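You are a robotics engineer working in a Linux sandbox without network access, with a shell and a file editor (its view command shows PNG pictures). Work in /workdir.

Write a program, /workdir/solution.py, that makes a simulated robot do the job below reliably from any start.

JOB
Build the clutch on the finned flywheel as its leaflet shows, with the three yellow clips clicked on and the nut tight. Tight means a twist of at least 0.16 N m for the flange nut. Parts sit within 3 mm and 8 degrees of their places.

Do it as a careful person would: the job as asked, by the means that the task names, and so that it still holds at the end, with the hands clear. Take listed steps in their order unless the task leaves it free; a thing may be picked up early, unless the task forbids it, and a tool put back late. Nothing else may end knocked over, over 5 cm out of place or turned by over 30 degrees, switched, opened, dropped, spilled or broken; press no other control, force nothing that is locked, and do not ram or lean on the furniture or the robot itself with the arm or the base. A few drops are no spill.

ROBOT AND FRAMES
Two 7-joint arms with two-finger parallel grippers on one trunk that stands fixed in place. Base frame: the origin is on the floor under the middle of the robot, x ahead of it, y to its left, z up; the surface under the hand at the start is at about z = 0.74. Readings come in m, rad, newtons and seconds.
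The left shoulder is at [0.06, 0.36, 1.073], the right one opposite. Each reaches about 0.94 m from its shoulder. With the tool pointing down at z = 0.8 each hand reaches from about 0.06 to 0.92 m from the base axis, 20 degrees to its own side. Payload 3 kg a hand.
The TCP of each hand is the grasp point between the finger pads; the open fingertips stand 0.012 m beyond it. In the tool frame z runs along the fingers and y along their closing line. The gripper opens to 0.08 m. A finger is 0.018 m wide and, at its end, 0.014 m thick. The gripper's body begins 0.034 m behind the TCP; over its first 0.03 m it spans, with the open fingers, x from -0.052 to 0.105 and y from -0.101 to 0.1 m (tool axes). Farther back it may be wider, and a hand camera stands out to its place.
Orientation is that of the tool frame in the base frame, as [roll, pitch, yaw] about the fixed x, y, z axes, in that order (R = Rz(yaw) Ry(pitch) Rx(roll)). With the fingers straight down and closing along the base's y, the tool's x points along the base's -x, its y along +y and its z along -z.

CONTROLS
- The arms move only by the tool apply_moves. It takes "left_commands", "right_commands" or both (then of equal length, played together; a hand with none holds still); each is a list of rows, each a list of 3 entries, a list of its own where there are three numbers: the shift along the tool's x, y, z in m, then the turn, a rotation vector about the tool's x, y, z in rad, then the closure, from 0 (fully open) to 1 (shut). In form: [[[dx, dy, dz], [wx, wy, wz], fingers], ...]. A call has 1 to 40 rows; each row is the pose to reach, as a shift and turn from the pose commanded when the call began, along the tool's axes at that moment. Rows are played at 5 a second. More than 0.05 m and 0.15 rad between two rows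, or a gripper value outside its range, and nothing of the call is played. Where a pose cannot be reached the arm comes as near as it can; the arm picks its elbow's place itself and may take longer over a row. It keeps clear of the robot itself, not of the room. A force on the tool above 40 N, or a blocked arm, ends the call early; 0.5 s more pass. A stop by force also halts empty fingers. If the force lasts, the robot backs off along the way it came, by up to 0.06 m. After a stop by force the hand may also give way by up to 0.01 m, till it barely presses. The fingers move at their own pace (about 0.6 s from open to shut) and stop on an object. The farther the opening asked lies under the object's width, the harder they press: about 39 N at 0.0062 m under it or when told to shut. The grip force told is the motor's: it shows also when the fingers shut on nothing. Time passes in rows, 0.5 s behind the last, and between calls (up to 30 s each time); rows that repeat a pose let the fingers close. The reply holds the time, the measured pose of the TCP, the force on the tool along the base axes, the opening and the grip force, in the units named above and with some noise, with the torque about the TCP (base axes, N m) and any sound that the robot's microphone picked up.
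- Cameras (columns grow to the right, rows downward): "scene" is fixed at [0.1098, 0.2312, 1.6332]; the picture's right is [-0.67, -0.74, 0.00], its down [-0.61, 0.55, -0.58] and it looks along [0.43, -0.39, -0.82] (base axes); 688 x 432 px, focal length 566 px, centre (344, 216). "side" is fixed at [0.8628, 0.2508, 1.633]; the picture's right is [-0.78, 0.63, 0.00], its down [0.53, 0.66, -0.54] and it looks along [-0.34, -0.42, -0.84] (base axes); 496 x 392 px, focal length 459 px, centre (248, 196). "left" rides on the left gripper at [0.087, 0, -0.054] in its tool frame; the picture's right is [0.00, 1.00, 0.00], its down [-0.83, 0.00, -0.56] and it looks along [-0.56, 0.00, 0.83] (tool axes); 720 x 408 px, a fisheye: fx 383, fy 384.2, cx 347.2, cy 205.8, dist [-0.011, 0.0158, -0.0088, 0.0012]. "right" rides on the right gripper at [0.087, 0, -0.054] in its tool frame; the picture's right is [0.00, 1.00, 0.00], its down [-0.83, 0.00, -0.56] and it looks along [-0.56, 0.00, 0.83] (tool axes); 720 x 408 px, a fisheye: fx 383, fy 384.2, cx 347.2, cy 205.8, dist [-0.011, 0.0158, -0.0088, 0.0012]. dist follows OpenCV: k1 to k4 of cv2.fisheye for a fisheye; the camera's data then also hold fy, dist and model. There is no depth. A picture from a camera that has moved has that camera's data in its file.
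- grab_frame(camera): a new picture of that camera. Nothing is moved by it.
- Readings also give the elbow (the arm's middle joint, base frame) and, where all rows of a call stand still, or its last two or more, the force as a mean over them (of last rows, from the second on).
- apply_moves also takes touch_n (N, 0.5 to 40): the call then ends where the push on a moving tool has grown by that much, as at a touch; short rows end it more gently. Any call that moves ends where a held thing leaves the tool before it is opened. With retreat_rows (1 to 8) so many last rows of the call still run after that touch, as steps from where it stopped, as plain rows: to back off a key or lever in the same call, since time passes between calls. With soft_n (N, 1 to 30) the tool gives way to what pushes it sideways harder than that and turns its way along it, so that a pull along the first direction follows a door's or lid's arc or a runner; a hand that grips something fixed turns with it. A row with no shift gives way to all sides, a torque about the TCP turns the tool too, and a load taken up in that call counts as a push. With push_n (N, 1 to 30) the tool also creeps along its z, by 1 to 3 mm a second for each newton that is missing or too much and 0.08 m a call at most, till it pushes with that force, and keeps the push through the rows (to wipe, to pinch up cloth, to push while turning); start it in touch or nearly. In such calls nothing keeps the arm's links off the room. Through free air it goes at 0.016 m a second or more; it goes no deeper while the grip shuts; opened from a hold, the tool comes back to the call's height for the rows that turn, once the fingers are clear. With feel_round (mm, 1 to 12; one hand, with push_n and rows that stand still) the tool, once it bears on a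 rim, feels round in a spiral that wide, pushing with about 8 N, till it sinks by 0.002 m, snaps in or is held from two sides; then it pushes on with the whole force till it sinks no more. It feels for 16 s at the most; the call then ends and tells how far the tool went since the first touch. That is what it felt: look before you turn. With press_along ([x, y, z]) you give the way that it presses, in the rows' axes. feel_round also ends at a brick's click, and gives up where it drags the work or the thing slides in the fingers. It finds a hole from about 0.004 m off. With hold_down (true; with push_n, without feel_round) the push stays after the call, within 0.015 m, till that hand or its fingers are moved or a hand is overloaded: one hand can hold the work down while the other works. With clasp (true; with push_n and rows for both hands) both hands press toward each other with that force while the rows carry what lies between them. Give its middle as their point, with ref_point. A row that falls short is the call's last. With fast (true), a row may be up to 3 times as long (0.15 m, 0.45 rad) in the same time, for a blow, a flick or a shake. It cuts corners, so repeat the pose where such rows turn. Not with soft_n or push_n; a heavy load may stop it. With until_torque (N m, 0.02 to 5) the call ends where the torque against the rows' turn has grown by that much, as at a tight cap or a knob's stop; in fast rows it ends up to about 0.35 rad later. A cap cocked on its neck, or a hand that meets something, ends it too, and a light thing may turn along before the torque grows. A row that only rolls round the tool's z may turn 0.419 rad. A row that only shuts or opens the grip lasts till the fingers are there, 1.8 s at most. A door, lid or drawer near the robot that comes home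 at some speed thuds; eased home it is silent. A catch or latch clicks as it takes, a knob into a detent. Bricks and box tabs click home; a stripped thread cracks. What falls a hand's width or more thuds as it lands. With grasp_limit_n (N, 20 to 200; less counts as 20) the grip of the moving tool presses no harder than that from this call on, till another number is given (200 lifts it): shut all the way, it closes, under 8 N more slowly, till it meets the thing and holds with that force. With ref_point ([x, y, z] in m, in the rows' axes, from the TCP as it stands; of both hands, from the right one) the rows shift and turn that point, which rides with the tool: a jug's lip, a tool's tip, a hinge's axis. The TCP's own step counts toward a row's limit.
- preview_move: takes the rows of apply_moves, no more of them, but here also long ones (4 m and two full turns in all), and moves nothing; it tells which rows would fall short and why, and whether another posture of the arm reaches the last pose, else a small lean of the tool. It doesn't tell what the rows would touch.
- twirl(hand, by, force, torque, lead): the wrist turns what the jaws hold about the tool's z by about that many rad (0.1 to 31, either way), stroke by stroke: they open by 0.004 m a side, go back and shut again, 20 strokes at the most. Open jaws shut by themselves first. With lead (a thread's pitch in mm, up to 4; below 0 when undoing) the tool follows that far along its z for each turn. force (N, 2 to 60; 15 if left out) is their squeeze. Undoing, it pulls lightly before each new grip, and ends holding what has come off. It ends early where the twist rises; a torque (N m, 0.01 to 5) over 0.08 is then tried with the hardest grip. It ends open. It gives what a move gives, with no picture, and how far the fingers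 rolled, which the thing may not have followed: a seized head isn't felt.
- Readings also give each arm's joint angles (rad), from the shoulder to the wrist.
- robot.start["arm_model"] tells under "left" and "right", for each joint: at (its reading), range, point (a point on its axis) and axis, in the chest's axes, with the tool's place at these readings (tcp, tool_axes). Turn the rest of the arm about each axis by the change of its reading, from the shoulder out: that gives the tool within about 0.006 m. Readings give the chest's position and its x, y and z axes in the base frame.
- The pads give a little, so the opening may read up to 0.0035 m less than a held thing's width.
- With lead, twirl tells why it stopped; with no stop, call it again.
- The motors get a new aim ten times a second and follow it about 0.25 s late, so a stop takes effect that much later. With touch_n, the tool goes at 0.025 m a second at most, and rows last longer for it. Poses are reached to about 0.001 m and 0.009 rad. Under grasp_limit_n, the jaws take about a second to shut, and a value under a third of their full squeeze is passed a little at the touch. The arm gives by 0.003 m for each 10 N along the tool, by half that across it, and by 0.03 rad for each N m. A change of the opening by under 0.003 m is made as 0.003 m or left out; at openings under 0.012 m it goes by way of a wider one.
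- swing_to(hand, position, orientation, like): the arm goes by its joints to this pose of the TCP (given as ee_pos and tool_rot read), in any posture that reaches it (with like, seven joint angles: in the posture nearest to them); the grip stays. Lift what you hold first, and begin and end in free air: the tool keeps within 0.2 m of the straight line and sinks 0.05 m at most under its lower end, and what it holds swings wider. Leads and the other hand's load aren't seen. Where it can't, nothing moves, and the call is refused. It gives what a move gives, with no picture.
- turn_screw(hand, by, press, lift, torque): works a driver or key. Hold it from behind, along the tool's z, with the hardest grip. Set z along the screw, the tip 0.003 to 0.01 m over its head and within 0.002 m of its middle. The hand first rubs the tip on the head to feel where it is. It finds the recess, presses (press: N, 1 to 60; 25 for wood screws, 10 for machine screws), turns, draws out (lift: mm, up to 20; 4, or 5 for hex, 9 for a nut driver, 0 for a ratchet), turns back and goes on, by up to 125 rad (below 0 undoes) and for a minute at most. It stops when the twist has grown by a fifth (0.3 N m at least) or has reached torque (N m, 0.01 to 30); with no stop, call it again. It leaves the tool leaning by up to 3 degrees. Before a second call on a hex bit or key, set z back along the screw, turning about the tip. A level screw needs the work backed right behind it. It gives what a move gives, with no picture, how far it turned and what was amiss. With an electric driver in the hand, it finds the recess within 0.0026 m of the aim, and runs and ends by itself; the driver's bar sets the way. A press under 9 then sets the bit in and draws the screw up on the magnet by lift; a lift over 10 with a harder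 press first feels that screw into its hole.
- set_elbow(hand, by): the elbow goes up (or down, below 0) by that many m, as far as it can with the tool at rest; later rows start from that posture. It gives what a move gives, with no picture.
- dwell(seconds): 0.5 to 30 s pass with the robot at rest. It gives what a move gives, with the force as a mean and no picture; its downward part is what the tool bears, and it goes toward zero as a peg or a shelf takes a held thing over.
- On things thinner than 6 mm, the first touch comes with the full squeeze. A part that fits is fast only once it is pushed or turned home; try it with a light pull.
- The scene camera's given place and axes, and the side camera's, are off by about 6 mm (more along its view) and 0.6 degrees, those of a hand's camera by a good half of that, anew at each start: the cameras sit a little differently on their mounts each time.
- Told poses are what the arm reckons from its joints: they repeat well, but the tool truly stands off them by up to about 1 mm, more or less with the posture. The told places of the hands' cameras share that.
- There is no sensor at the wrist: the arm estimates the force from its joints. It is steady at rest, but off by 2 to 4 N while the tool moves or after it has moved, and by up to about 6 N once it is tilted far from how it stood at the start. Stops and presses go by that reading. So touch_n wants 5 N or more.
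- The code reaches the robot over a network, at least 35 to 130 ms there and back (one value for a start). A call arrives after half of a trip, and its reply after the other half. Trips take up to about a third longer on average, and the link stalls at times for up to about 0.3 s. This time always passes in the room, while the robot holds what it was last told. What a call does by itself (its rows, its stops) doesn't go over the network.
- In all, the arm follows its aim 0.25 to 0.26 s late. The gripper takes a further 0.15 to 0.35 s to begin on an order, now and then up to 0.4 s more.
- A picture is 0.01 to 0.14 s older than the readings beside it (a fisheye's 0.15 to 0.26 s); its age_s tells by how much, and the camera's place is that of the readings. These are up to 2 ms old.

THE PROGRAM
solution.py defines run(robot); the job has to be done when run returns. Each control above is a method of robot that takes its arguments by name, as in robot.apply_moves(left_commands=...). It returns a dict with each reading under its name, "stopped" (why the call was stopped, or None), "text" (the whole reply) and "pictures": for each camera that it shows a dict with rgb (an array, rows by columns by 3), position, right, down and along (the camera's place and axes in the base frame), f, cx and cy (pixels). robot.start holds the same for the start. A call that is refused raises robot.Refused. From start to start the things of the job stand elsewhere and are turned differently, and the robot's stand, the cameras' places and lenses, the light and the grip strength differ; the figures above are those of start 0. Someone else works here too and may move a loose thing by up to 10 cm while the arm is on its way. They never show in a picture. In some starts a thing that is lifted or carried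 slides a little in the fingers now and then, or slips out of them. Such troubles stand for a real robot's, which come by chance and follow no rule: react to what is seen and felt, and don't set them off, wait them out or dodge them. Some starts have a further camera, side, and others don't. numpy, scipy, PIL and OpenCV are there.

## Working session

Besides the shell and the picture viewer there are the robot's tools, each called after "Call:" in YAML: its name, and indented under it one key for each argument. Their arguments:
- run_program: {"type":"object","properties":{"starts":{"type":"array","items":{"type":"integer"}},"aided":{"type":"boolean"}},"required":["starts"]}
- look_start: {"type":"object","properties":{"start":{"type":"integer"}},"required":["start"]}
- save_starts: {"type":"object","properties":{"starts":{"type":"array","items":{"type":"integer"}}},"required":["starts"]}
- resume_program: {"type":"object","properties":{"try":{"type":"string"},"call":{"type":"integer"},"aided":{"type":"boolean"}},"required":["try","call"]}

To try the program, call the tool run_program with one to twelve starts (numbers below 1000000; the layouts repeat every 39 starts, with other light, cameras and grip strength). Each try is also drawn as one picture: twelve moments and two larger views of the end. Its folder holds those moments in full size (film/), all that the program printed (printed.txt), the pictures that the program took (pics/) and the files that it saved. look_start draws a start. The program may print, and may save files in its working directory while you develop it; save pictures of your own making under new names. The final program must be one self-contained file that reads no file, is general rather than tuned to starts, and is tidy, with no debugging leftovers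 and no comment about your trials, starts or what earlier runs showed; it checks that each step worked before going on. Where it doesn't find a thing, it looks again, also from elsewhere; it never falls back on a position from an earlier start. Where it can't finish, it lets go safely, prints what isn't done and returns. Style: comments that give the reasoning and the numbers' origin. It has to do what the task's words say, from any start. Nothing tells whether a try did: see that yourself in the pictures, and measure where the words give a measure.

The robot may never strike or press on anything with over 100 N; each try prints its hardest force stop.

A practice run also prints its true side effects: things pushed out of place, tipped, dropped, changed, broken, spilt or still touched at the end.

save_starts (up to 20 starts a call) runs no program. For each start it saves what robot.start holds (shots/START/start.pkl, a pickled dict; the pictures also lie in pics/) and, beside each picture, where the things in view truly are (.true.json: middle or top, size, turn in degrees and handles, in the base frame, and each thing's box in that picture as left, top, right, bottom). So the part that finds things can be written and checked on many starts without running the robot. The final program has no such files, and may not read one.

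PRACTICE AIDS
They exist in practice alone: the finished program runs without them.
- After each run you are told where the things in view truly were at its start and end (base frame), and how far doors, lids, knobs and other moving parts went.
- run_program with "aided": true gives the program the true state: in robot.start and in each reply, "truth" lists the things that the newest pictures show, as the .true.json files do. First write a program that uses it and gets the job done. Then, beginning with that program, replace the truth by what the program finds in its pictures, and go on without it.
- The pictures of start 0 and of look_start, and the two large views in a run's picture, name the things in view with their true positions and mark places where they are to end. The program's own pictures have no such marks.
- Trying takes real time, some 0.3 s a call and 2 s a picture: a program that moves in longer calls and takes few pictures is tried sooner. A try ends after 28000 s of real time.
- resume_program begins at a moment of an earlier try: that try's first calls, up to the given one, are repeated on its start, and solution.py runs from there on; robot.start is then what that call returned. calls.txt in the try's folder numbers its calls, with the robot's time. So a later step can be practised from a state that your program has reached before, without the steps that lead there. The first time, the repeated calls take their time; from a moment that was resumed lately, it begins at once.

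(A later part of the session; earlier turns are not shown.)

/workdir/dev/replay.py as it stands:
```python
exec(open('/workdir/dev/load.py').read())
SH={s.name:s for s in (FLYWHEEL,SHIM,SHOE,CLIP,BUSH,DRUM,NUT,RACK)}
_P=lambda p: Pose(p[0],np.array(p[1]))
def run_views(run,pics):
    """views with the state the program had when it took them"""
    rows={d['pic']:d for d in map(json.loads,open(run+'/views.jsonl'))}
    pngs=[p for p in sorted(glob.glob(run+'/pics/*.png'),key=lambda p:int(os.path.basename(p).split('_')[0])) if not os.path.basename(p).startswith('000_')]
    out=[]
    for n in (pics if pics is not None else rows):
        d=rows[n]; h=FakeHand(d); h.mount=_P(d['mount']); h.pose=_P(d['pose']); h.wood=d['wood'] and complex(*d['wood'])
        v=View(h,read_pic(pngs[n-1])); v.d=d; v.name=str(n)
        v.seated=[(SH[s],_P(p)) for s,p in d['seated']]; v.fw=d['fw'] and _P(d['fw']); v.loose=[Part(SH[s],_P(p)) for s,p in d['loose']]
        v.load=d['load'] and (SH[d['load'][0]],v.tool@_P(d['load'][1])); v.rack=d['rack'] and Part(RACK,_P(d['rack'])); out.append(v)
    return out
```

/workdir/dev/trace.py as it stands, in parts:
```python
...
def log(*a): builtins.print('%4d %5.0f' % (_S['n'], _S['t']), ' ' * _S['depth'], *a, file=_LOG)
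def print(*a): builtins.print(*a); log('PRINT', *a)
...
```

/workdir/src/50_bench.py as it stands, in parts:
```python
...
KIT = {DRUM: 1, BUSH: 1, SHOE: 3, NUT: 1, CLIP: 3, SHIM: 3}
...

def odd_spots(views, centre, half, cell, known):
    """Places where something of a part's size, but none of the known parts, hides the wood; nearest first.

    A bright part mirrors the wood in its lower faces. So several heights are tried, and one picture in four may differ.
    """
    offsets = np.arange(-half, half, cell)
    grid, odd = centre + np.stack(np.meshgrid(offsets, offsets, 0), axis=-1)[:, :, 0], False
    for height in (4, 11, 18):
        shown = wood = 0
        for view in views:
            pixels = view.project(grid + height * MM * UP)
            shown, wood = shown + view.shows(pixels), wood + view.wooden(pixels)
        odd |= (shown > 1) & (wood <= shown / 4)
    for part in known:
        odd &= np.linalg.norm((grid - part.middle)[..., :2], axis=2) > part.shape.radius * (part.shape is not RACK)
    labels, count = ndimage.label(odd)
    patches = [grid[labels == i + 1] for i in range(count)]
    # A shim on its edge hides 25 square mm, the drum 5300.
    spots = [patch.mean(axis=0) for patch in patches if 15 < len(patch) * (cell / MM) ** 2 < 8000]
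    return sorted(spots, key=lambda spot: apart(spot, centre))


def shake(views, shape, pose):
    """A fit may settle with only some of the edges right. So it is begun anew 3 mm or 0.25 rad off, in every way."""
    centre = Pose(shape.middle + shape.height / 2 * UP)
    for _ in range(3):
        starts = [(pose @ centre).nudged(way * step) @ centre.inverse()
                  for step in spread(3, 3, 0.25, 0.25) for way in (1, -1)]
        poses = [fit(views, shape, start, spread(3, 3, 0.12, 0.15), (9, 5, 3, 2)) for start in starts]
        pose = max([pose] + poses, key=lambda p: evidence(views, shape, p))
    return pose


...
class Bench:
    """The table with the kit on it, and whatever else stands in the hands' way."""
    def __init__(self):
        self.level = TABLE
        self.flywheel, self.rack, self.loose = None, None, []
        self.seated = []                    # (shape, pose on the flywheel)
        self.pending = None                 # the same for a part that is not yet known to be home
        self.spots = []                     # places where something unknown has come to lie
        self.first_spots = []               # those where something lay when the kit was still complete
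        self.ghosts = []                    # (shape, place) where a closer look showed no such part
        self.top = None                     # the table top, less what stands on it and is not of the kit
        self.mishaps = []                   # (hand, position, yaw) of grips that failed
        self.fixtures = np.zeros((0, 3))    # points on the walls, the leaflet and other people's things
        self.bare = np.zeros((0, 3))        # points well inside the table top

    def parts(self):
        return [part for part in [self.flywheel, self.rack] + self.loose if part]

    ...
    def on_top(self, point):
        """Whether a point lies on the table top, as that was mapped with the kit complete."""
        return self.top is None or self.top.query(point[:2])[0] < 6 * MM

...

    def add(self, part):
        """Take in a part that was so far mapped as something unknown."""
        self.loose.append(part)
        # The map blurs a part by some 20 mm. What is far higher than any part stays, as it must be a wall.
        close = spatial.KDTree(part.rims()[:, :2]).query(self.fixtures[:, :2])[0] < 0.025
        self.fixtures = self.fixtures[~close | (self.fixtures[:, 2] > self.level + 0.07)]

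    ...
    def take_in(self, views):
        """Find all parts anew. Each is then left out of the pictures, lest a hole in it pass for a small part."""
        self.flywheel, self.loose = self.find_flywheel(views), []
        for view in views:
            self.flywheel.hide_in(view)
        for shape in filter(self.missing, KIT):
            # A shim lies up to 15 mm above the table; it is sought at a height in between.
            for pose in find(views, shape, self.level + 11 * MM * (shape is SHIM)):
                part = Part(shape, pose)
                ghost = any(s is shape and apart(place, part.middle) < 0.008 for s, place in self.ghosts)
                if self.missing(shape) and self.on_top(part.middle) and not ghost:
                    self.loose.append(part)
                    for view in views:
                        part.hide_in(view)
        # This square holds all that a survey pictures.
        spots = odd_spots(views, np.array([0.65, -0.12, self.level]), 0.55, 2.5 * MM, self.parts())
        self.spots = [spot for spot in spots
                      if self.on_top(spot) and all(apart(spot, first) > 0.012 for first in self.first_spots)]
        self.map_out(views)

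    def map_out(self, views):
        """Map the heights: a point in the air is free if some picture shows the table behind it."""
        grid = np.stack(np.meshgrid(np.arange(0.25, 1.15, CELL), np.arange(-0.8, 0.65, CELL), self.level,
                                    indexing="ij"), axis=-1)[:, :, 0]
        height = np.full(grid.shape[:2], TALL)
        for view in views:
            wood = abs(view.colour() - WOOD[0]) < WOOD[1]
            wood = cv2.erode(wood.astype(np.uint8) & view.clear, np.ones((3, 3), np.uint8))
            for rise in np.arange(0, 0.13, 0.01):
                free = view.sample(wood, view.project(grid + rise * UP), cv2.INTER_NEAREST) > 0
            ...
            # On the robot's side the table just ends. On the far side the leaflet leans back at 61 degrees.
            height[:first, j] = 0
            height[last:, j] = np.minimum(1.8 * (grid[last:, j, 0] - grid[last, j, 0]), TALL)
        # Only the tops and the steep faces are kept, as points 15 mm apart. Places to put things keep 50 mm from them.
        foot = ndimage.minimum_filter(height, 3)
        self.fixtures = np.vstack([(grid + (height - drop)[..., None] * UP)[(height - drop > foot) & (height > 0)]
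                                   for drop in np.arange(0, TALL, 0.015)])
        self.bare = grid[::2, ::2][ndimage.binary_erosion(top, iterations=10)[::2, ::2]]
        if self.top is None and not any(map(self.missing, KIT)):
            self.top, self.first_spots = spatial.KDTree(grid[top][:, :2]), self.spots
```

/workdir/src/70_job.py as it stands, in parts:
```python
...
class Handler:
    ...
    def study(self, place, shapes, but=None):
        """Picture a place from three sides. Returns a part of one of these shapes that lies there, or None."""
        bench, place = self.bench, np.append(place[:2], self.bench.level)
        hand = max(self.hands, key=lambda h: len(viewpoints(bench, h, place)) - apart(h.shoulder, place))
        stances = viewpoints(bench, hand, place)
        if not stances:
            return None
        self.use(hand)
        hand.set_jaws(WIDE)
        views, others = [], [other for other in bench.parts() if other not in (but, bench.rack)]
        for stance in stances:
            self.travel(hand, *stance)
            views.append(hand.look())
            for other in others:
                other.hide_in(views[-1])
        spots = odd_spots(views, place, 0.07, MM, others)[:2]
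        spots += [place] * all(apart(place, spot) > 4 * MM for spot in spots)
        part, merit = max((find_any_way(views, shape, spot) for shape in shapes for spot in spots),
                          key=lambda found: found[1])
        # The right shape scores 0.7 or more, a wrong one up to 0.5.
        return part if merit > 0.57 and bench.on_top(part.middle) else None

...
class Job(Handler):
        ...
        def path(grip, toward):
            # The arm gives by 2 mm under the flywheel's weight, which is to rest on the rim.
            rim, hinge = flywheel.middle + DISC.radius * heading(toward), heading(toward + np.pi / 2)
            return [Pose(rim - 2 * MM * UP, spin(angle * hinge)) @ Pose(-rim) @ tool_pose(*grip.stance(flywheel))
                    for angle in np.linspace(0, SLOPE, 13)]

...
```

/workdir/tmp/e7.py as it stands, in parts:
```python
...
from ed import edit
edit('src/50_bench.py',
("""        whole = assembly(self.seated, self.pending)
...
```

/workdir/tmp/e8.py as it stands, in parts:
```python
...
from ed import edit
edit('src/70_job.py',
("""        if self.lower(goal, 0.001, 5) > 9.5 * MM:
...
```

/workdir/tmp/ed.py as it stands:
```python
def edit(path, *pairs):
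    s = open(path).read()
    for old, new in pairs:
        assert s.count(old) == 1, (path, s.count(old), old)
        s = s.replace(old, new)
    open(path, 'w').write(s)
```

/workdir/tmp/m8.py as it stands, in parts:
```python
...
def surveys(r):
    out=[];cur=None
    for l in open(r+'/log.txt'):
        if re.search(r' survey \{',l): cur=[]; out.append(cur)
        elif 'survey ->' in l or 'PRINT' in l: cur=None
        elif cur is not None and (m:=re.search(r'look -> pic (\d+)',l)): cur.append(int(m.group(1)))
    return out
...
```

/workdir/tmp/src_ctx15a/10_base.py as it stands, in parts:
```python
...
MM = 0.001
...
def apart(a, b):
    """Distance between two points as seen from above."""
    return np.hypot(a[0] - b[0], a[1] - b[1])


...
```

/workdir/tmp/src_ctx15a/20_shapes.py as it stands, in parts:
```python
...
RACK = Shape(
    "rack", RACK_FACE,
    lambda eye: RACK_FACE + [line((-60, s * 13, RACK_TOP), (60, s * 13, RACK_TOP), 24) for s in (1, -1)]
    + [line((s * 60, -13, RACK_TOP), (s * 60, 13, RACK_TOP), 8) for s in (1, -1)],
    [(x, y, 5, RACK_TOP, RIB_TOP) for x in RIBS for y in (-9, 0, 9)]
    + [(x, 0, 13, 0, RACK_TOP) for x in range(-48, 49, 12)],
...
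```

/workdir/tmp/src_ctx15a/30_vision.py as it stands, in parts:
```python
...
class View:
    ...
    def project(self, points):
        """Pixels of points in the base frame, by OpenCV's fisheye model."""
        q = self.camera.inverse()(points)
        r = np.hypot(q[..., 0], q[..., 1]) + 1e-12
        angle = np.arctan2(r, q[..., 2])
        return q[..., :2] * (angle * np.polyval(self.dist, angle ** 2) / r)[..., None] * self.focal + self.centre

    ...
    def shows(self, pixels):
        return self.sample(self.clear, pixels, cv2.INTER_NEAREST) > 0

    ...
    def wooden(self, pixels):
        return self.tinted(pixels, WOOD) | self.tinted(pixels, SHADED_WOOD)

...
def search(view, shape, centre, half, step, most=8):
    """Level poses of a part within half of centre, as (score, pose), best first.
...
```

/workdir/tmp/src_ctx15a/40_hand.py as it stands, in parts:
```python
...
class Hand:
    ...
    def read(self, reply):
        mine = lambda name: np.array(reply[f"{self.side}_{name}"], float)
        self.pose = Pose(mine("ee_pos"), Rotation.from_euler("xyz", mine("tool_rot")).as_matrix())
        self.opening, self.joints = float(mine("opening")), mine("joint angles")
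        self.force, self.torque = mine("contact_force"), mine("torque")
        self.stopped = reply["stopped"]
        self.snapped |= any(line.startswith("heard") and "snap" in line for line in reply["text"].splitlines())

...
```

View /workdir/tmp/v.png

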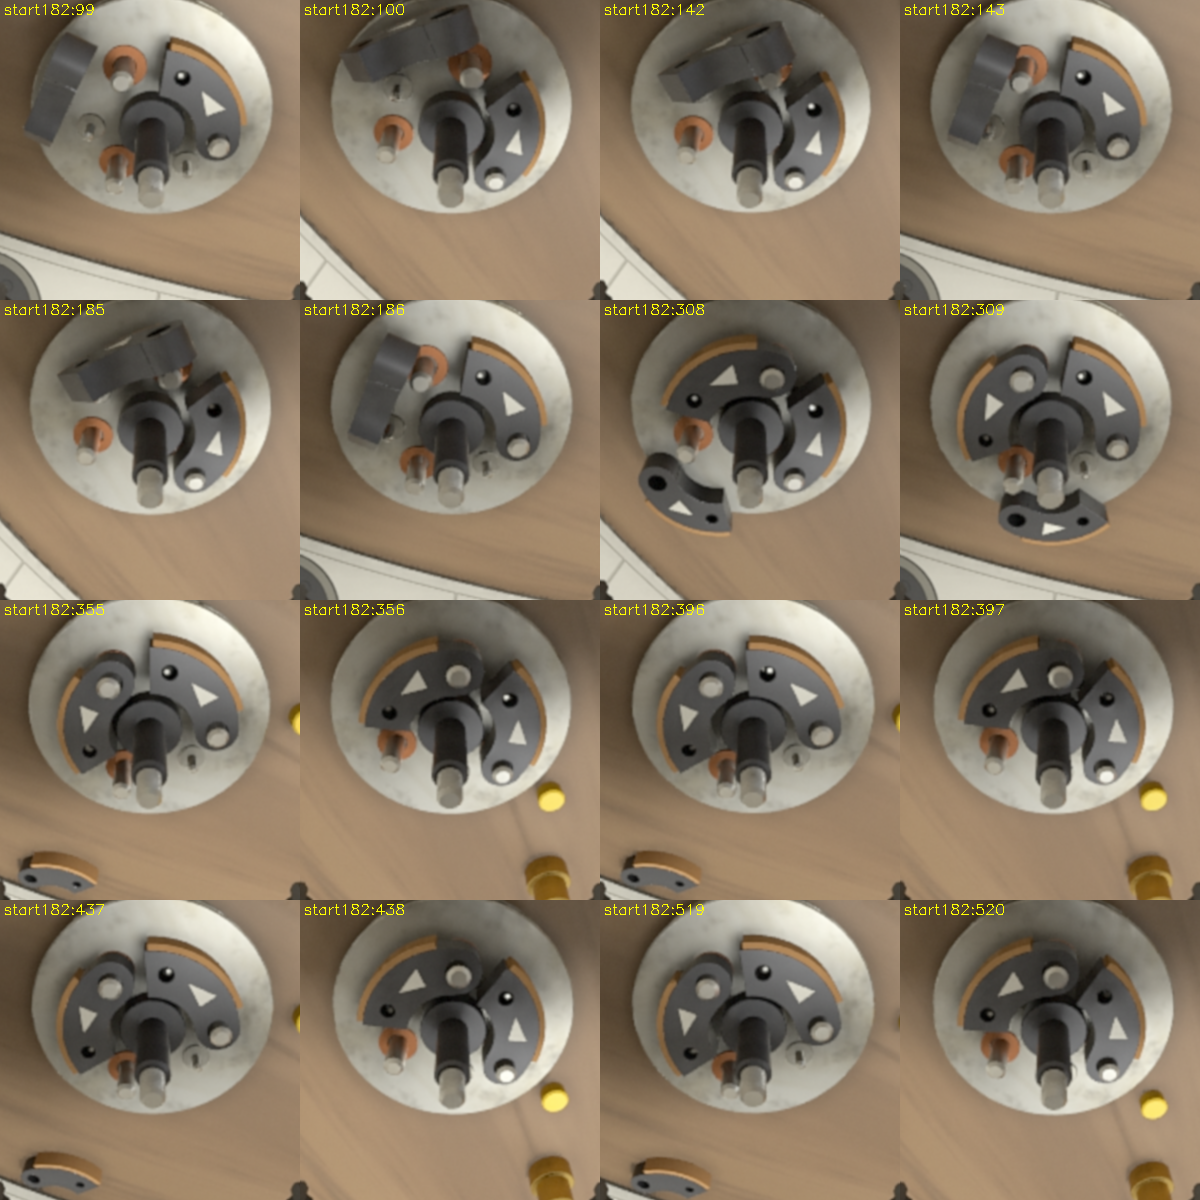

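```bash
cd /workdir && awk '$1>=1158 && $1<=1480' runs/066_start182/log.txt | grep -v "route ->\| \. [lr] " | grep -B3 -A3 "any_way\|survey\|find_fallen" | grep -v "^--" | grep -v "look -> pic.*yaw -\?0.00" | cut -c1-200 | head -70; cat > tmp/m1.py <<'E'
import numpy as np, cv2, sys
m=np.load('runs/'+sys.argv[1]+'/map.npz'); im=np.zeros((900,1450,3),np.uint8)
f=lambda p:(int(650-p[1]*1000),int(1150-p[0]*1000))
for p in m['bare']: cv2.circle(im,f(p),2,(0,120,0),-1)
for p in sorted(m['fixtures'],key=lambda p:p[2]): cv2.circle(im,f(p),2,(int(min(255,(p[2]-0.74)*2500)),80,255-int(min(255,(p[2]-0.74)*2500))),-1)
for a in sys.argv[2:]: cv2.circle(im,f(np.array(eval(a))/1000),10,(255,255,255),2)
cv2.imwrite('tmp/v.png',cv2.resize(im,None,fx=0.7,fy=0.7,interpolation=cv2.INTER_AREA))
E
```

```text
1169  1574       refit flywheel [-0.5 -0.   0. ] m0.82
1174  1587  PRINT Setback 7: a shoe was not to be seen on the table.
1174  1587  prepare 
1174  1587   survey {}
1214  1629    map_out -> None
1214  1629   survey -> fw [ 715.9 -168.8    0.5] y104.0 t0.00; drum [ 700. -313.]; bush [658.  20.]; nut [ 680. -404.]; clip [640. -43.]; clip [ 626. -356.]; clip [ 632. -177.]
1214  1629   survey {'again': True}
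1281  1707    map_out -> None
1281  1707   survey -> fw [ 717.8 -165.2    0.5] y98.0 t0.00; drum [ 700. -313.]; bush [658.  20.]; nut [ 681. -403.]; clip [ 627. -356.]; clip [640. -43.]; clip [ 631. -178.]
1281  1707   look_at_shims -> [596.3  39.5  -0. ] y90.0 t0.00
1281  1707   find_fallen spots [[720.0, -220.0], [986.0, 102.0], [792.0, 369.0]]
1281  1707    study ['shoe'] [ 720. -220.]
1285  1728     look -> pic 345 yaw -1.04 lean -0.00
1288  1732     look -> pic 346 yaw 0.26 lean 0.00
1291  1736     look -> pic 347 yaw 1.57 lean -0.00
1291  1736       any_way shoe [ 727.2 -217.7] [ 721.5 -197.9  -12. ] y-7.1 t1.85 merit 0.00 m0.76
1291  1736       any_way shoe [ 667.4 -181.6] [ 700.  -172.1   13.6] y-128.9 t2.91 merit 0.00 m0.73
1291  1736       any_way shoe [ 720. -220.] [ 717.4 -197.4  -11.9] y-20.1 t1.88 merit 0.00 m0.78
1291  1736    study -> None
1291  1736    study ['shoe'] [986.5 102. ]
1291  1736    study -> None
1296  1752     look -> pic 348 yaw -2.10 lean 0.00
1301  1759     look -> pic 349 yaw 0.52 lean 0.00
1306  1765     look -> pic 350 yaw 1.83 lean 0.00
1306  1765       any_way shoe [760.  321.7] [747.2 318.6  32.5] y-164.4 t1.92 merit 0.00 m0.24
1306  1765       any_way shoe [844.1 407.6] [848.3 408.5  25.9] y-166.1 t1.93 merit 0.45 m0.45
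1306  1765       any_way shoe [791.5 369.3] [791.9 379.3  32.4] y112.7 t1.32 merit 0.00 m0.19
1306  1765    study -> None
1306  1765   examine flywheel [ 717.8 -165.2    0.5] y98.0 t0.00 right yaw 0.40 lean 0.00 feel 0
1310  1784    look -> pic 351 yaw 0.40 lean -0.00
1348  1828       refit flywheel [-0.3  0.3  0. ] m0.74
1353  1840  PRINT Setback 8: a shoe was not to be seen on the table.
1353  1840  prepare 
1353  1840   survey {}
1393  1882    map_out -> None
1393  1882   survey -> fw [ 669.7 -110.7    0.5] y118.0 t0.00; drum [ 700. -313.]; bush [658.  20.]; nut [ 680. -403.]; clip [641. -42.]; clip [ 631. -177.]; clip [ 625. -355.]
1393  1882   survey {'again': True}
1460  1960    map_out -> None
1460  1960   survey -> fw [ 669.9 -111.1    0.5] y118.0 t0.00; drum [ 700. -313.]; bush [658.  20.]; nut [ 682. -404.]; clip [ 634. -175.]; clip [641. -43.]; clip [ 626. -356.]
1460  1960   look_at_shims -> [596.3  39.5  -0. ] y90.0 t0.00
1460  1960   find_fallen spots [[988.0, 102.0], [792.0, 370.0]]
1460  1960    study ['shoe'] [988.4 101.6]
1460  1960    study -> None
1460  1960    study ['shoe'] [792.2 370.1]
1465  1983     look -> pic 392 yaw -2.10 lean 0.00
1470  1991     look -> pic 393 yaw 0.52 lean -0.00
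1475  1997     look -> pic 394 yaw 1.83 lean 0.00
1475  1997       any_way shoe [760.2 321.7] [747.2 318.1  31.7] y-163.9 t1.92 merit 0.00 m0.27
1475  1997       any_way shoe [844.3 408.2] [844.6 403.2  28.7] y-171.3 t1.93 merit 0.45 m0.45
1475  1997       any_way shoe [792.2 370.1] [794.4 379.   36.8] y161.6 t1.30 merit 0.00 m0.21
1475  1997    study -> None
1480  2019   look -> pic 395 yaw 0.47 lean -0.00
1480  2019   locate_by_drum -> None
```

```bash
cd /workdir && cat tmp/v.py; awk '$1>=1306 && $1<=1353' runs/066_start182/log.txt | grep -v "route ->" | cut -c1-170 | head -60; python3 tmp/v.py 066_start182 346 351 355 396
```

```text
exec(open('/workdir/dev/replay.py').read())
run=sys.argv[1]; pics=[int(x) for x in sys.argv[2:]]
vs=run_views('runs/'+run,pics)
dev_sheet('tmp/v.png',[dev_draw(v,[],sc=1,tag=v.name) for v in vs],2)
1306  1765     look -> pic 350 yaw 1.83 lean 0.00
1306  1765       any_way shoe [760.  321.7] [747.2 318.6  32.5] y-164.4 t1.92 merit 0.00 m0.24
1306  1765       any_way shoe [844.1 407.6] [848.3 408.5  25.9] y-166.1 t1.93 merit 0.45 m0.45
1306  1765       any_way shoe [791.5 369.3] [791.9 379.3  32.4] y112.7 t1.32 merit 0.00 m0.19
1306  1765    study -> None
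1306  1765   examine flywheel [ 717.8 -165.2    0.5] y98.0 t0.00 right yaw 0.40 lean 0.00 feel 0
1307  1779    . l [380.  360.1 310. ] o79.8 g0 F [-0.9, 3.6, 1.5] Tz -0.03 e360 swing 
1308  1783    . r [ 717.5 -164.9  100.9] o80.1 g0 F [-1.2, 0.0, 0.0] Tz 0.01 e-286 swing 
1310  1784    look -> pic 351 yaw 0.40 lean -0.00
1310  1784    locate_by_drum -> None
1310  1784    locate -> True flywheel [ 716.3 -168.2    0.5] y104.6 t0.00 m0.68 
1310  1784   fetch flywheel
1310  1784    take flywheel [ 716.3 -168.2    0.5] y104.6 t0.00 right yaw 0.25 lean 0.00 feel 0
1311  1787     . r [ 717.6 -164.9  101. ] o26.3 g0 F [-1.2, 0.1, 0.0] Tz 0.01 e-286  
1312  1788     . r [ 716.6 -168.5  101.8] o26.3 g0 F [-1.5, -0.5, -3.4] Tz -0.07 e-283 swing 
1313  1789     . r [ 715.8 -168.3   96.5] o26.3 g0 F [-2.0, -0.8, -2.3] Tz 0.03 e-284  
1315  1790     look -> pic 352 yaw 0.25 lean 0.00
1316  1790     . r [ 716.4 -167.2   88.9] o26.3 g0 F [-1.7, -0.6, -1.9] Tz 0.03 e-283  
1317  1791     . r [ 716.2 -168.5   88.5] o26.3 g0 F [-1.0, -0.3, -2.8] Tz 0.06 e-283  
1318  1794     . r [ 716.8 -168.2   57.1] o26.3 g0 F [-1.4, 1.2, -1.7] Tz 0.09 e-280 {'touch_n': 8} 
1319  1795     . r [ 716.7 -168.3   57. ] o11.7 g31 F [-1.9, -0.3, -2.6] Tz 0.12 e-280  
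1321  1796     look -> pic 353 yaw 0.26 lean 0.00
1321  1796       refit flywheel [-0.5  0.4  0.1] m0.69
1322  1798     . r [ 716.6 -168.5   71.4] o11.7 g30 F [-2.0, -0.3, -7.5] Tz -0.21 e-281  
1322  1798    put_down flywheel
1323  1802      . r [ 670.9 -110.4   68. ] o11.7 g30 F [-0.2, -1.0, -7.0] Tz 0.01 e-268  
1323  1802     carry -> True
1324  1803     . r [ 670.1 -110.8   57.3] o11.7 g30 F [-0.7, 1.3, -5.0] Tz 0.21 e-267 {'touch_n': 6} 
1325  1805     . r [ 670.2 -110.8   57.3] o25.7 g0 F [-1.7, 0.9, -0.2] Tz 0.0 e-266  
1326  1806     . r [ 669.5 -111.   101. ] o25.7 g0 F [0.2, 0.7, -2.6] Tz -0.22 e-273  
1327  1808   . r [ 670.1 -110.5  101.1] o79.6 g0 F [-1.8, 0.9, -2.0] Tz -0.14 e-273  
1328  1809   . r [ 683.5 -103.   141.2] o79.6 g0 F [-0.3, 0.0, -1.4] Tz -0.11 e-266 swing 
1330  1810   look -> pic 354 yaw 0.47 lean -0.00
1330  1810   locate_by_drum -> None
1330  1810   locate -> True flywheel [ 669.9 -110.7    0.3] y120.4 t0.00 m0.71 
1330  1810  prepare -> right fw [ 669.9 -110.7    0.3] y120.4 t0.00 m0.71 mount [-1.2  1.   3.2]
1330  1810  mount ======== shoe
1330  1810   make_sure shoe
1331  1811    . r [ 683.2 -104.8  110.4] o79.6 g0 F [-0.9, -0.3, -0.6] Tz 0.03 e-264 swing 
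1333  1812     look -> pic 355 yaw 0.47 lean -0.00
1333  1812     measure_flywheel -> [ 669.9 -110.8    0.3] y120.3 t0.00 m0.68
1333  1812    find_on_seat -> shoe None m0.31 None
1334  1814    . r [675.6 -97.3 110.3] o79.6 g0 F [-1.0, 0.4, -1.5] Tz 0.0 e-262 swing 
1336  1815     look -> pic 356 yaw 1.18 lean 0.00
1336  1815     measure_flywheel -> [ 669.8 -110.4    0.4] y120.5 t0.00 m0.64
1336  1815    find_on_seat -> shoe None m0.33 None
1336  1815   tip_flywheel 
1336  1815    take flywheel [ 669.8 -110.4    0.4] y120.5 t0.00 right yaw 0.53 lean 0.00 feel 0
1337  1817     . r [675.7 -97.1 110.8] o25.7 g0 F [-0.7, 0.5, -1.1] Tz -0.03 e-262  
1338  1819     . r [ 670.2 -111.2  101. ] o25.7 g0 F [0.7, 1.4, -0.8] Tz -0.03 e-263 swing 
1339  1820     . r [ 669.1 -109.9   97.7] o25.7 g0 F [-1.0, 0.9, 0.2] Tz 0.04 e-261  
1341  1821     look -> pic 357 yaw 0.53 lean 0.00
1342  1822     . r [ 670.2 -111.1   89.5] o25.7 g0 F [-2.6, 1.7, -0.4] Tz -0.08 e-260  
1343  1822     . r [ 669.1 -110.6   89. ] o25.7 g0 F [-2.2, 0.9, -0.9] Tz 0.02 e-260  
1344  1823     . r [ 670.5 -110.6   89.1] o25.7 g0 F [-1.7, 0.3, -3.0] Tz 0.03 e-261  
1345  1826     . r [ 669.7 -110.7   56.1] o25.7 g0 F [-1.0, -0.4, -0.8] Tz 0.17 e-254 {'touch_n': 8} 
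1346  1827     . r [ 669.6 -110.7   56.2] o11.7 g30 F [-0.7, -0.8, -1.4] Tz 0.23 e-255  
1348  1828     look -> pic 358 yaw 0.53 lean 0.00
1348  1828       refit flywheel [-0.3  0.3  0. ] m0.74
1349  1830     . r [ 669.4 -110.6   70.2] o11.7 g30 F [-0.8, 0.5, -8.3] Tz -0.01 e-258  
```

View /workdir/tmp/v.png

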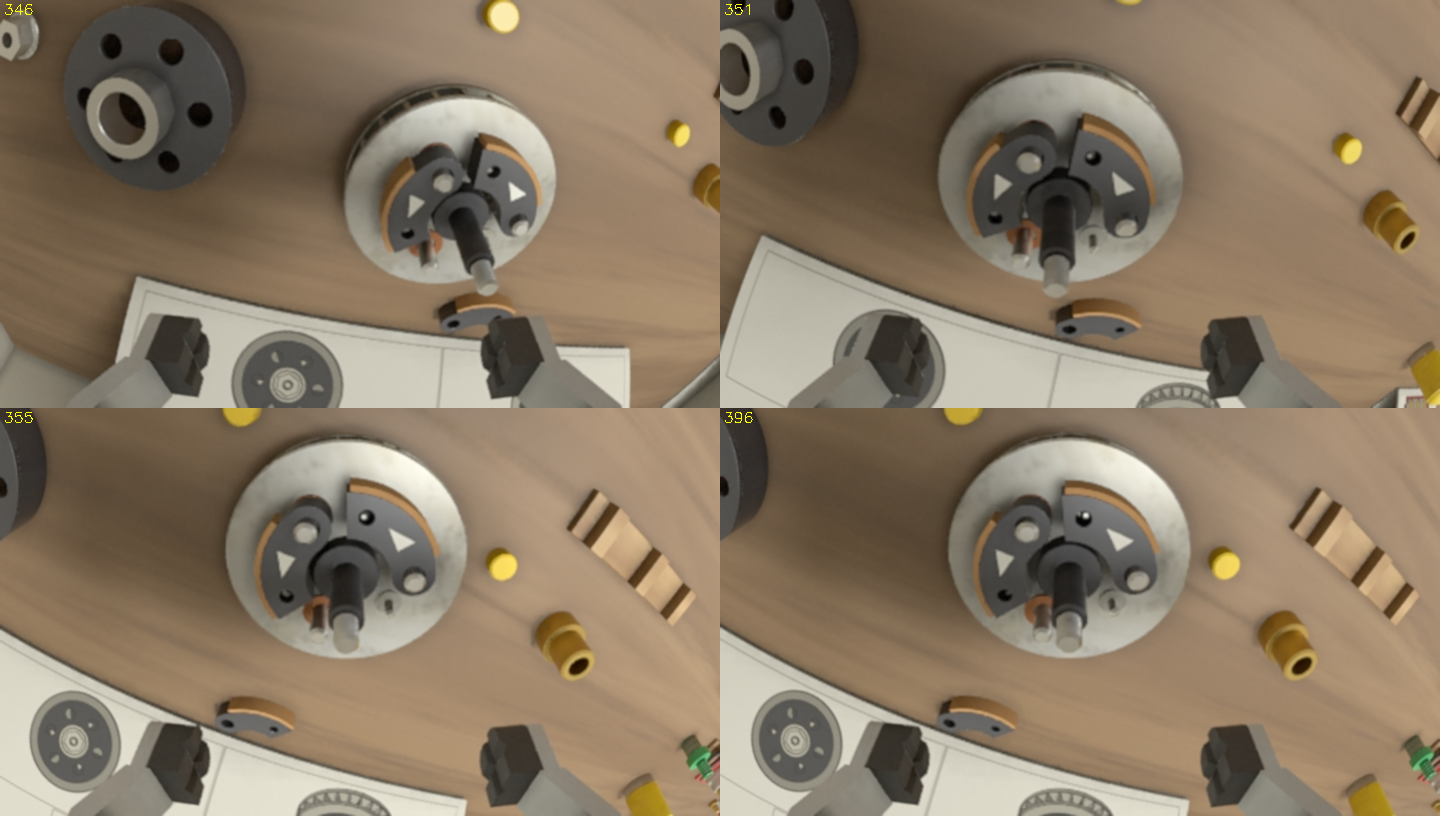

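```bash
cd /workdir && python3 - <<'E'
import sys; sys.path.insert(0,'tmp')
from ed import edit
s=open('src/50_bench.py').read()
a=s.index('def odd_spots'); b=s.index('def shake')
s=s[:a]+'''def odd_points(views, centre, half, cell, known):
    """Points just above the table at which something, but none of the known parts, hides the wood.

    A bright part mirrors the wood in its lower faces. So several heights are tried, and one picture in four may differ.
    """
    offsets, points = np.arange(-half, half, cell), []
    for height in (4, 11, 18):
        grid = centre + np.stack(np.meshgrid(offsets, offsets, height * MM), axis=-1)[:, :, 0]
        shown = wood = 0
        for view in views:
            pixels = view.project(grid)
            shown, wood = shown + view.shows(pixels), wood + view.wooden(pixels)
        odd = (shown > 1) & (wood <= shown / 4)
        for part in known:
            odd &= np.linalg.norm((grid - part.middle)[..., :2], axis=2) > part.shape.radius * (part.shape is not RACK)
        points.append(grid[odd])
    return np.vstack(points)


'''+s[b:]
open('src/50_bench.py','w').write(s)
edit('src/50_bench.py',
('''        self.first_spots = []               # those where something lay when the kit was still complete
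''','''        self.usual = None                   # the points that hid the wood when the kit was still complete
'''),
('''    def add(self, part):''','''    def odd_spots(self, views, centre, half, cell, known):
        """Places where something unknown, of a part's size, has come to lie; nearest first."""
        points = odd_points(views, centre, half, cell, known)
        if self.usual:      # else a part at the foot of a wall would merge with that
            points = points[self.usual.query(points)[0] > 4 * MM]
        cells = tuple(np.round((points - centre + half)[:, :2].T / cell).astype(int))
        odd = np.zeros([int(2 * half / cell) + 2] * 2, bool)
        odd[cells] = True
        labels = ndimage.label(odd)[0]
        # A shim on its edge hides 25 square mm, the drum 5300.
        areas = np.bincount(labels.ravel()) * (cell / MM) ** 2
        spots = [centre + np.append(np.argwhere(labels == i).mean(axis=0) * cell - half, 0)
                 for i in range(1, len(areas)) if 15 < areas[i] < 8000]
        return sorted(filter(self.on_top, spots), key=lambda spot: apart(spot, centre))

    def add(self, part):'''),
('''        spots = odd_spots(views, np.array([0.65, -0.12, self.level]), 0.55, 2.5 * MM, self.parts())
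        self.spots = [spot for spot in spots
                      if self.on_top(spot) and all(apart(spot, first) > 0.012 for first in self.first_spots)]
        self.map_out(views)
''','''        everywhere = (views, np.array([0.65, -0.12, self.level]), 0.55, 2.5 * MM, self.parts())
        self.spots = self.odd_spots(*everywhere)
        top = self.map_out(views)
        if self.top is None and not any(map(self.missing, KIT)):
            self.top, self.usual = spatial.KDTree(top[:, :2]), spatial.KDTree(odd_points(*everywhere))
'''),
('''        """Map the heights: a point in the air is free if some picture shows the table behind it."""''',
'''        """Map the heights: a point in the air is free if some picture shows the table behind it. Returns the top."""'''),
('''        if self.top is None and not any(map(self.missing, KIT)):
            self.top, self.first_spots = spatial.KDTree(grid[top][:, :2]), self.spots
''','''        return grid[top]
'''))
edit('src/70_job.py',('spots = odd_spots(views, place, 0.07, MM, others)[:2]','spots = bench.odd_spots(views, place, 0.07, MM, others)[:2]'))
E
cat > tmp/s2.py <<'E'
# s2.py RUN : replay all surveys of a run, print spots
exec(open('/workdir/dev/replay.py').read())
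import re
run=sys.argv[1]; surveys=[]; on=False
for l in open('runs/'+run+'/log.txt'):
    if ' survey {' in l: surveys.append([]); on=True
    if 'survey ->' in l: on=False
    m=re.search(r'look -> pic (\d+)',l)
    if m and on: surveys[-1].append(int(m.group(1)))
b=Bench(); which=[0]+list(map(int,sys.argv[2:])); print(len(surveys),[s[0] for s in surveys])
for i in which:
    vs=run_views('runs/'+run,surveys[i]); last={}
    if i==0:
        for v in run_views('runs/'+run,surveys[1]): last[v.hand.side]=v.hand
        for v in vs: v.hand=last[v.hand.side]
    b.seated=vs[0].seated; b.level=vs[0].d['level']; b.rack=vs[0].rack; t=time.time()
    b.take_in(vs); print(i,len(vs),'%.1fs'%(time.time()-t),[p.shape.name for p in b.loose],[np.round(s[:2]/MM).tolist() for s in b.spots])
E
python3 tmp/s2.py 066_start182 7 8 12 13 14 15
```

```text
22 [1, 58, 70, 103, 115, 146, 158, 189, 201, 239, 266, 278, 312, 324, 359, 371, 400, 412, 441, 453, 482, 494]
0 12 12.5s ['drum', 'bush', 'shoe', 'shoe', 'shoe', 'nut', 'clip', 'clip', 'clip', 'shim', 'shim', 'shim'] [[961.0, -336.0], [597.0, 283.0], [1002.0, -342.0], [689.0, 331.0], [597.0, 356.0], [662.0, 408.0], [668.0, 414.0], [591.0, 415.0]]
7 12 10.6s ['drum', 'bush', 'shoe', 'nut', 'clip', 'clip', 'clip'] [[592.0, -160.0], [1010.0, 129.0], [842.0, 359.0], [809.0, 381.0], [901.0, 361.0], [938.0, 374.0], [1000.0, 370.0], [1032.0, 380.0]]
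8 21 17.2s ['drum', 'bush', 'shoe', 'nut', 'clip', 'clip', 'clip'] [[592.0, -159.0], [721.0, -220.0], [818.0, 73.0], [940.0, 101.0], [989.0, 101.0], [1027.0, -440.0], [1011.0, -484.0], [979.0, -524.0], [1011.0, -504.0], [812.0, 391.0], [1015.0, 379.0]]
12 12 10.4s ['drum', 'bush', 'nut', 'clip', 'clip', 'clip'] [[799.0, -111.0], [816.0, 68.0], [1009.0, 131.0], [842.0, 359.0], [809.0, 381.0], [900.0, 360.0], [939.0, 375.0], [997.0, 370.0]]
13 21 17.1s ['drum', 'bush', 'nut', 'clip', 'clip', 'clip'] [[720.0, -220.0], [800.0, -111.0], [818.0, 73.0], [935.0, 101.0], [986.0, 102.0], [1010.0, 105.0], [1011.0, -483.0], [977.0, -524.0], [1011.0, -505.0], [812.0, 390.0], [1014.0, 378.0]]
14 12 9.9s ['drum', 'bush', 'nut', 'clip', 'clip', 'clip'] [[800.0, -111.0], [816.0, 64.0], [1009.0, 127.0], [842.0, 359.0], [1010.0, -490.0], [809.0, 380.0], [905.0, 361.0], [942.0, 374.0], [1000.0, 371.0]]
15 21 17.0s ['drum', 'bush', 'nut', 'clip', 'clip', 'clip'] [[800.0, -111.0], [818.0, 73.0], [935.0, 101.0], [988.0, 102.0], [1010.0, 106.0], [1010.0, 129.0], [1018.0, -445.0], [1011.0, -483.0], [977.0, -524.0], [1012.0, -504.0], [812.0, 391.0], [1014.0, 378.0]]
```

```bash
cd /workdir && sed -i 's/first_spots/usual/' tmp/r4.py tmp/r5.py; cat tmp/r4.py; grep -v "route ->" runs/066_start189/log.txt | grep -B9 "PRINT Setback" | cut -c1-230 | sed -n 10,62p
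```

```text
exec(open('/workdir/dev/resume.py').read())
def run(robot):
    R=_Robot(robot); job=restore(R,RUN,CALL); b=job.bench
    m=job.mount
    def mount(shape):
        if shape.name==UNTIL: raise KeyboardInterrupt
        return m(shape)
    job.mount=mount
    try:
        job.last_held=min(job.hands,key=lambda h:h.pos[2]).pos
        job.let_go(); job.build(); print('built')
    except KeyboardInterrupt: print('reached',UNTIL)
    except Exception: log(traceback.format_exc()); builtins.print(traceback.format_exc()[-600:])
 142   170  PRINT Setback 1: the shim has left the fingers.
--
 263   329     refit shoe [-0. -0. -0.] m0.90
 263   329   load shoe [-2.8  1.4 17.5] shift [-0. -0. -0.] tilt 0.01 m0.90 
 263   329   measure_flywheel -> [445.9 -97.4   0.5] y55.6 t0.00 m0.94
 264   330   . r [ 372.3 -146.    65.1] o50.6 g41 F [3.5, -1.7, -2.3] Tz 0.03 e-289  
 265   331   . r [ 408.8 -122.5   65.5] o50.6 g41 F [3.0, -0.2, -1.1] Tz 0.07 e-279  
 265   331   PRINT INJECT shoe flywheel [ 409. -122.]
 266   332   . r [ 408.8 -122.4   65.5] o62.6 g0 F [3.0, -0.1, -0.4] Tz 0.07 e-279  
 267   334   . r [ 408.4 -122.1   94.8] o62.6 g0 F [2.6, -0.2, -1.2] Tz 0.15 e-292  
 268   335   . r [ 408.5 -122.1   94.9] o0.0 g32 F [2.6, -0.2, -0.9] Tz 0.12 e-292  
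 268   335  PRINT Setback 2: the shoe has left the fingers.
--
 424   534     . r [446.5 -97.7  57.6] o11.6 g41 F [2.0, -0.5, 0.2] Tz -0.03 e-259  
 426   535     look -> pic 111 yaw 0.97 lean 0.00
 426   535       refit flywheel [-0.3 -0.1  0. ] m0.71
 427   536     . r [446.8 -98.3  71.8] o11.6 g40 F [3.2, -0.1, -5.0] Tz 0.14 e-266  
 428   538    . r [445.7 -97.1  57.5] o11.6 g41 F [2.6, 1.1, -3.2] Tz 0.01 e-260  
 429   544    . r [446.2 -97.1  57. ] o11.6 g41 F [-0.9, 1.1, 4.2] Tz 0.08 e-259  
 430   547    . r [446.2 -97.2  57.1] o25.6 g0 F [1.9, -0.8, 0.0] Tz 0.08 e-259  
 431   548    . r [445.7 -98.3  97.7] o25.6 g0 F [3.8, -1.0, 0.5] Tz 0.09 e-276  
 432   549    . r [446.5 -96.9 101. ] o25.6 g0 F [3.1, 0.2, -0.1] Tz 0.09 e-277  
 432   549  PRINT Setback 3: a shoe was not to be seen on the table.
--
 556   710  mount ======== shoe
 556   710   examine shoe [514.6 161.5   0.4] y-99.6 t0.00 right yaw 1.96 lean 0.00 feel 0
 557   712    . r [527.5 138.4 100.9] o80.0 g0 F [3.0, 0.4, -0.6] Tz -0.04 e-168 swing 
 559   713    look -> pic 150 yaw 1.96 lean -0.00
 559   713    locate -> True shoe [514.5 161.    0.4] y-99.8 t0.00 m1.00 
 559   713   take shoe [514.5 161.    0.4] y-99.8 t0.00 right yaw 1.96 lean 0.00 feel 0
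 560   715    . r [528.4 138.6 100.9] o60.0 g0 F [2.7, -0.1, -0.2] Tz -0.01 e-168  
 561   716    . r [527.3 137.9  48.7] o60.0 g0 F [2.1, 0.2, -1.3] Tz -0.03 e-157  
 563   717    look -> pic 151 yaw 1.96 lean 0.00
 563   717  PRINT Setback 4: the shoe is not where it was.
--
 763   971     . r [ 367.1 -124.3  110.5] o79.6 g0 F [3.5, -2.0, -0.3] Tz -0.03 e-306 swing 
 765   972     look -> pic 207 yaw 1.84 lean -0.00
 765   972       any_way shoe [ 364.4 -127. ] [ 368.6 -127.9   36.4] y116.8 t1.63 merit 0.84 m0.84
 765   972    study -> shoe [ 368.6 -127.9   36.4] y116.8 t1.63 ax [-0.87 -0.5  -0.06] 
 765   972   fetch shoe
 765   972    take shoe [ 368.6 -127.9   36.4] y116.8 t1.63 left yaw -2.61 lean -0.80 feel 0
 766   978     . r [ 379.4 -360.1  310. ] o79.6 g0 F [2.1, -0.4, 0.8] Tz -0.07 e-363 swing 
 767   980     . l [380.1 360.  309.9] o62.0 g0 F [0.0, 1.9, 0.8] Tz 0.03 e364  
 768   987     . l [ 284.3 -165.7  102.7] o62.0 g0 F [-2.1, 2.6, 1.3] Tz -0.28 e134  ['left hand out of reach, approached as far as the arm can: row 32 (row 32: the arm would meet the other arm; sh']
 768   987  PRINT Setback 5: the left hand did not get where it was sent.
--
 901  1157     look -> pic 248 yaw 2.09 lean 0.00
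 901  1157       any_way shoe [ 363.9 -127.4] [ 369.3 -128.1   36.6] y119.8 t1.59 merit 0.85 m0.85
 901  1157       any_way shoe [ 367.4 -124.2] [ 369.3 -128.1   36.6] y119.8 t1.59 merit 0.85 m0.85
 901  1157    study -> shoe [ 369.3 -128.1   36.6] y119.8 t1.59 ax [-0.86 -0.51 -0.02] 
 901  1157   fetch shoe
 901  1157    take shoe [ 369.3 -128.1   36.6] y119.8 t1.59 left yaw -2.60 lean -0.80 feel 0
 902  1167     . r [ 379.8 -360.2  309.7] o79.6 g0 F [3.2, -1.1, -1.6] Tz 0.07 e-361 swing 
```

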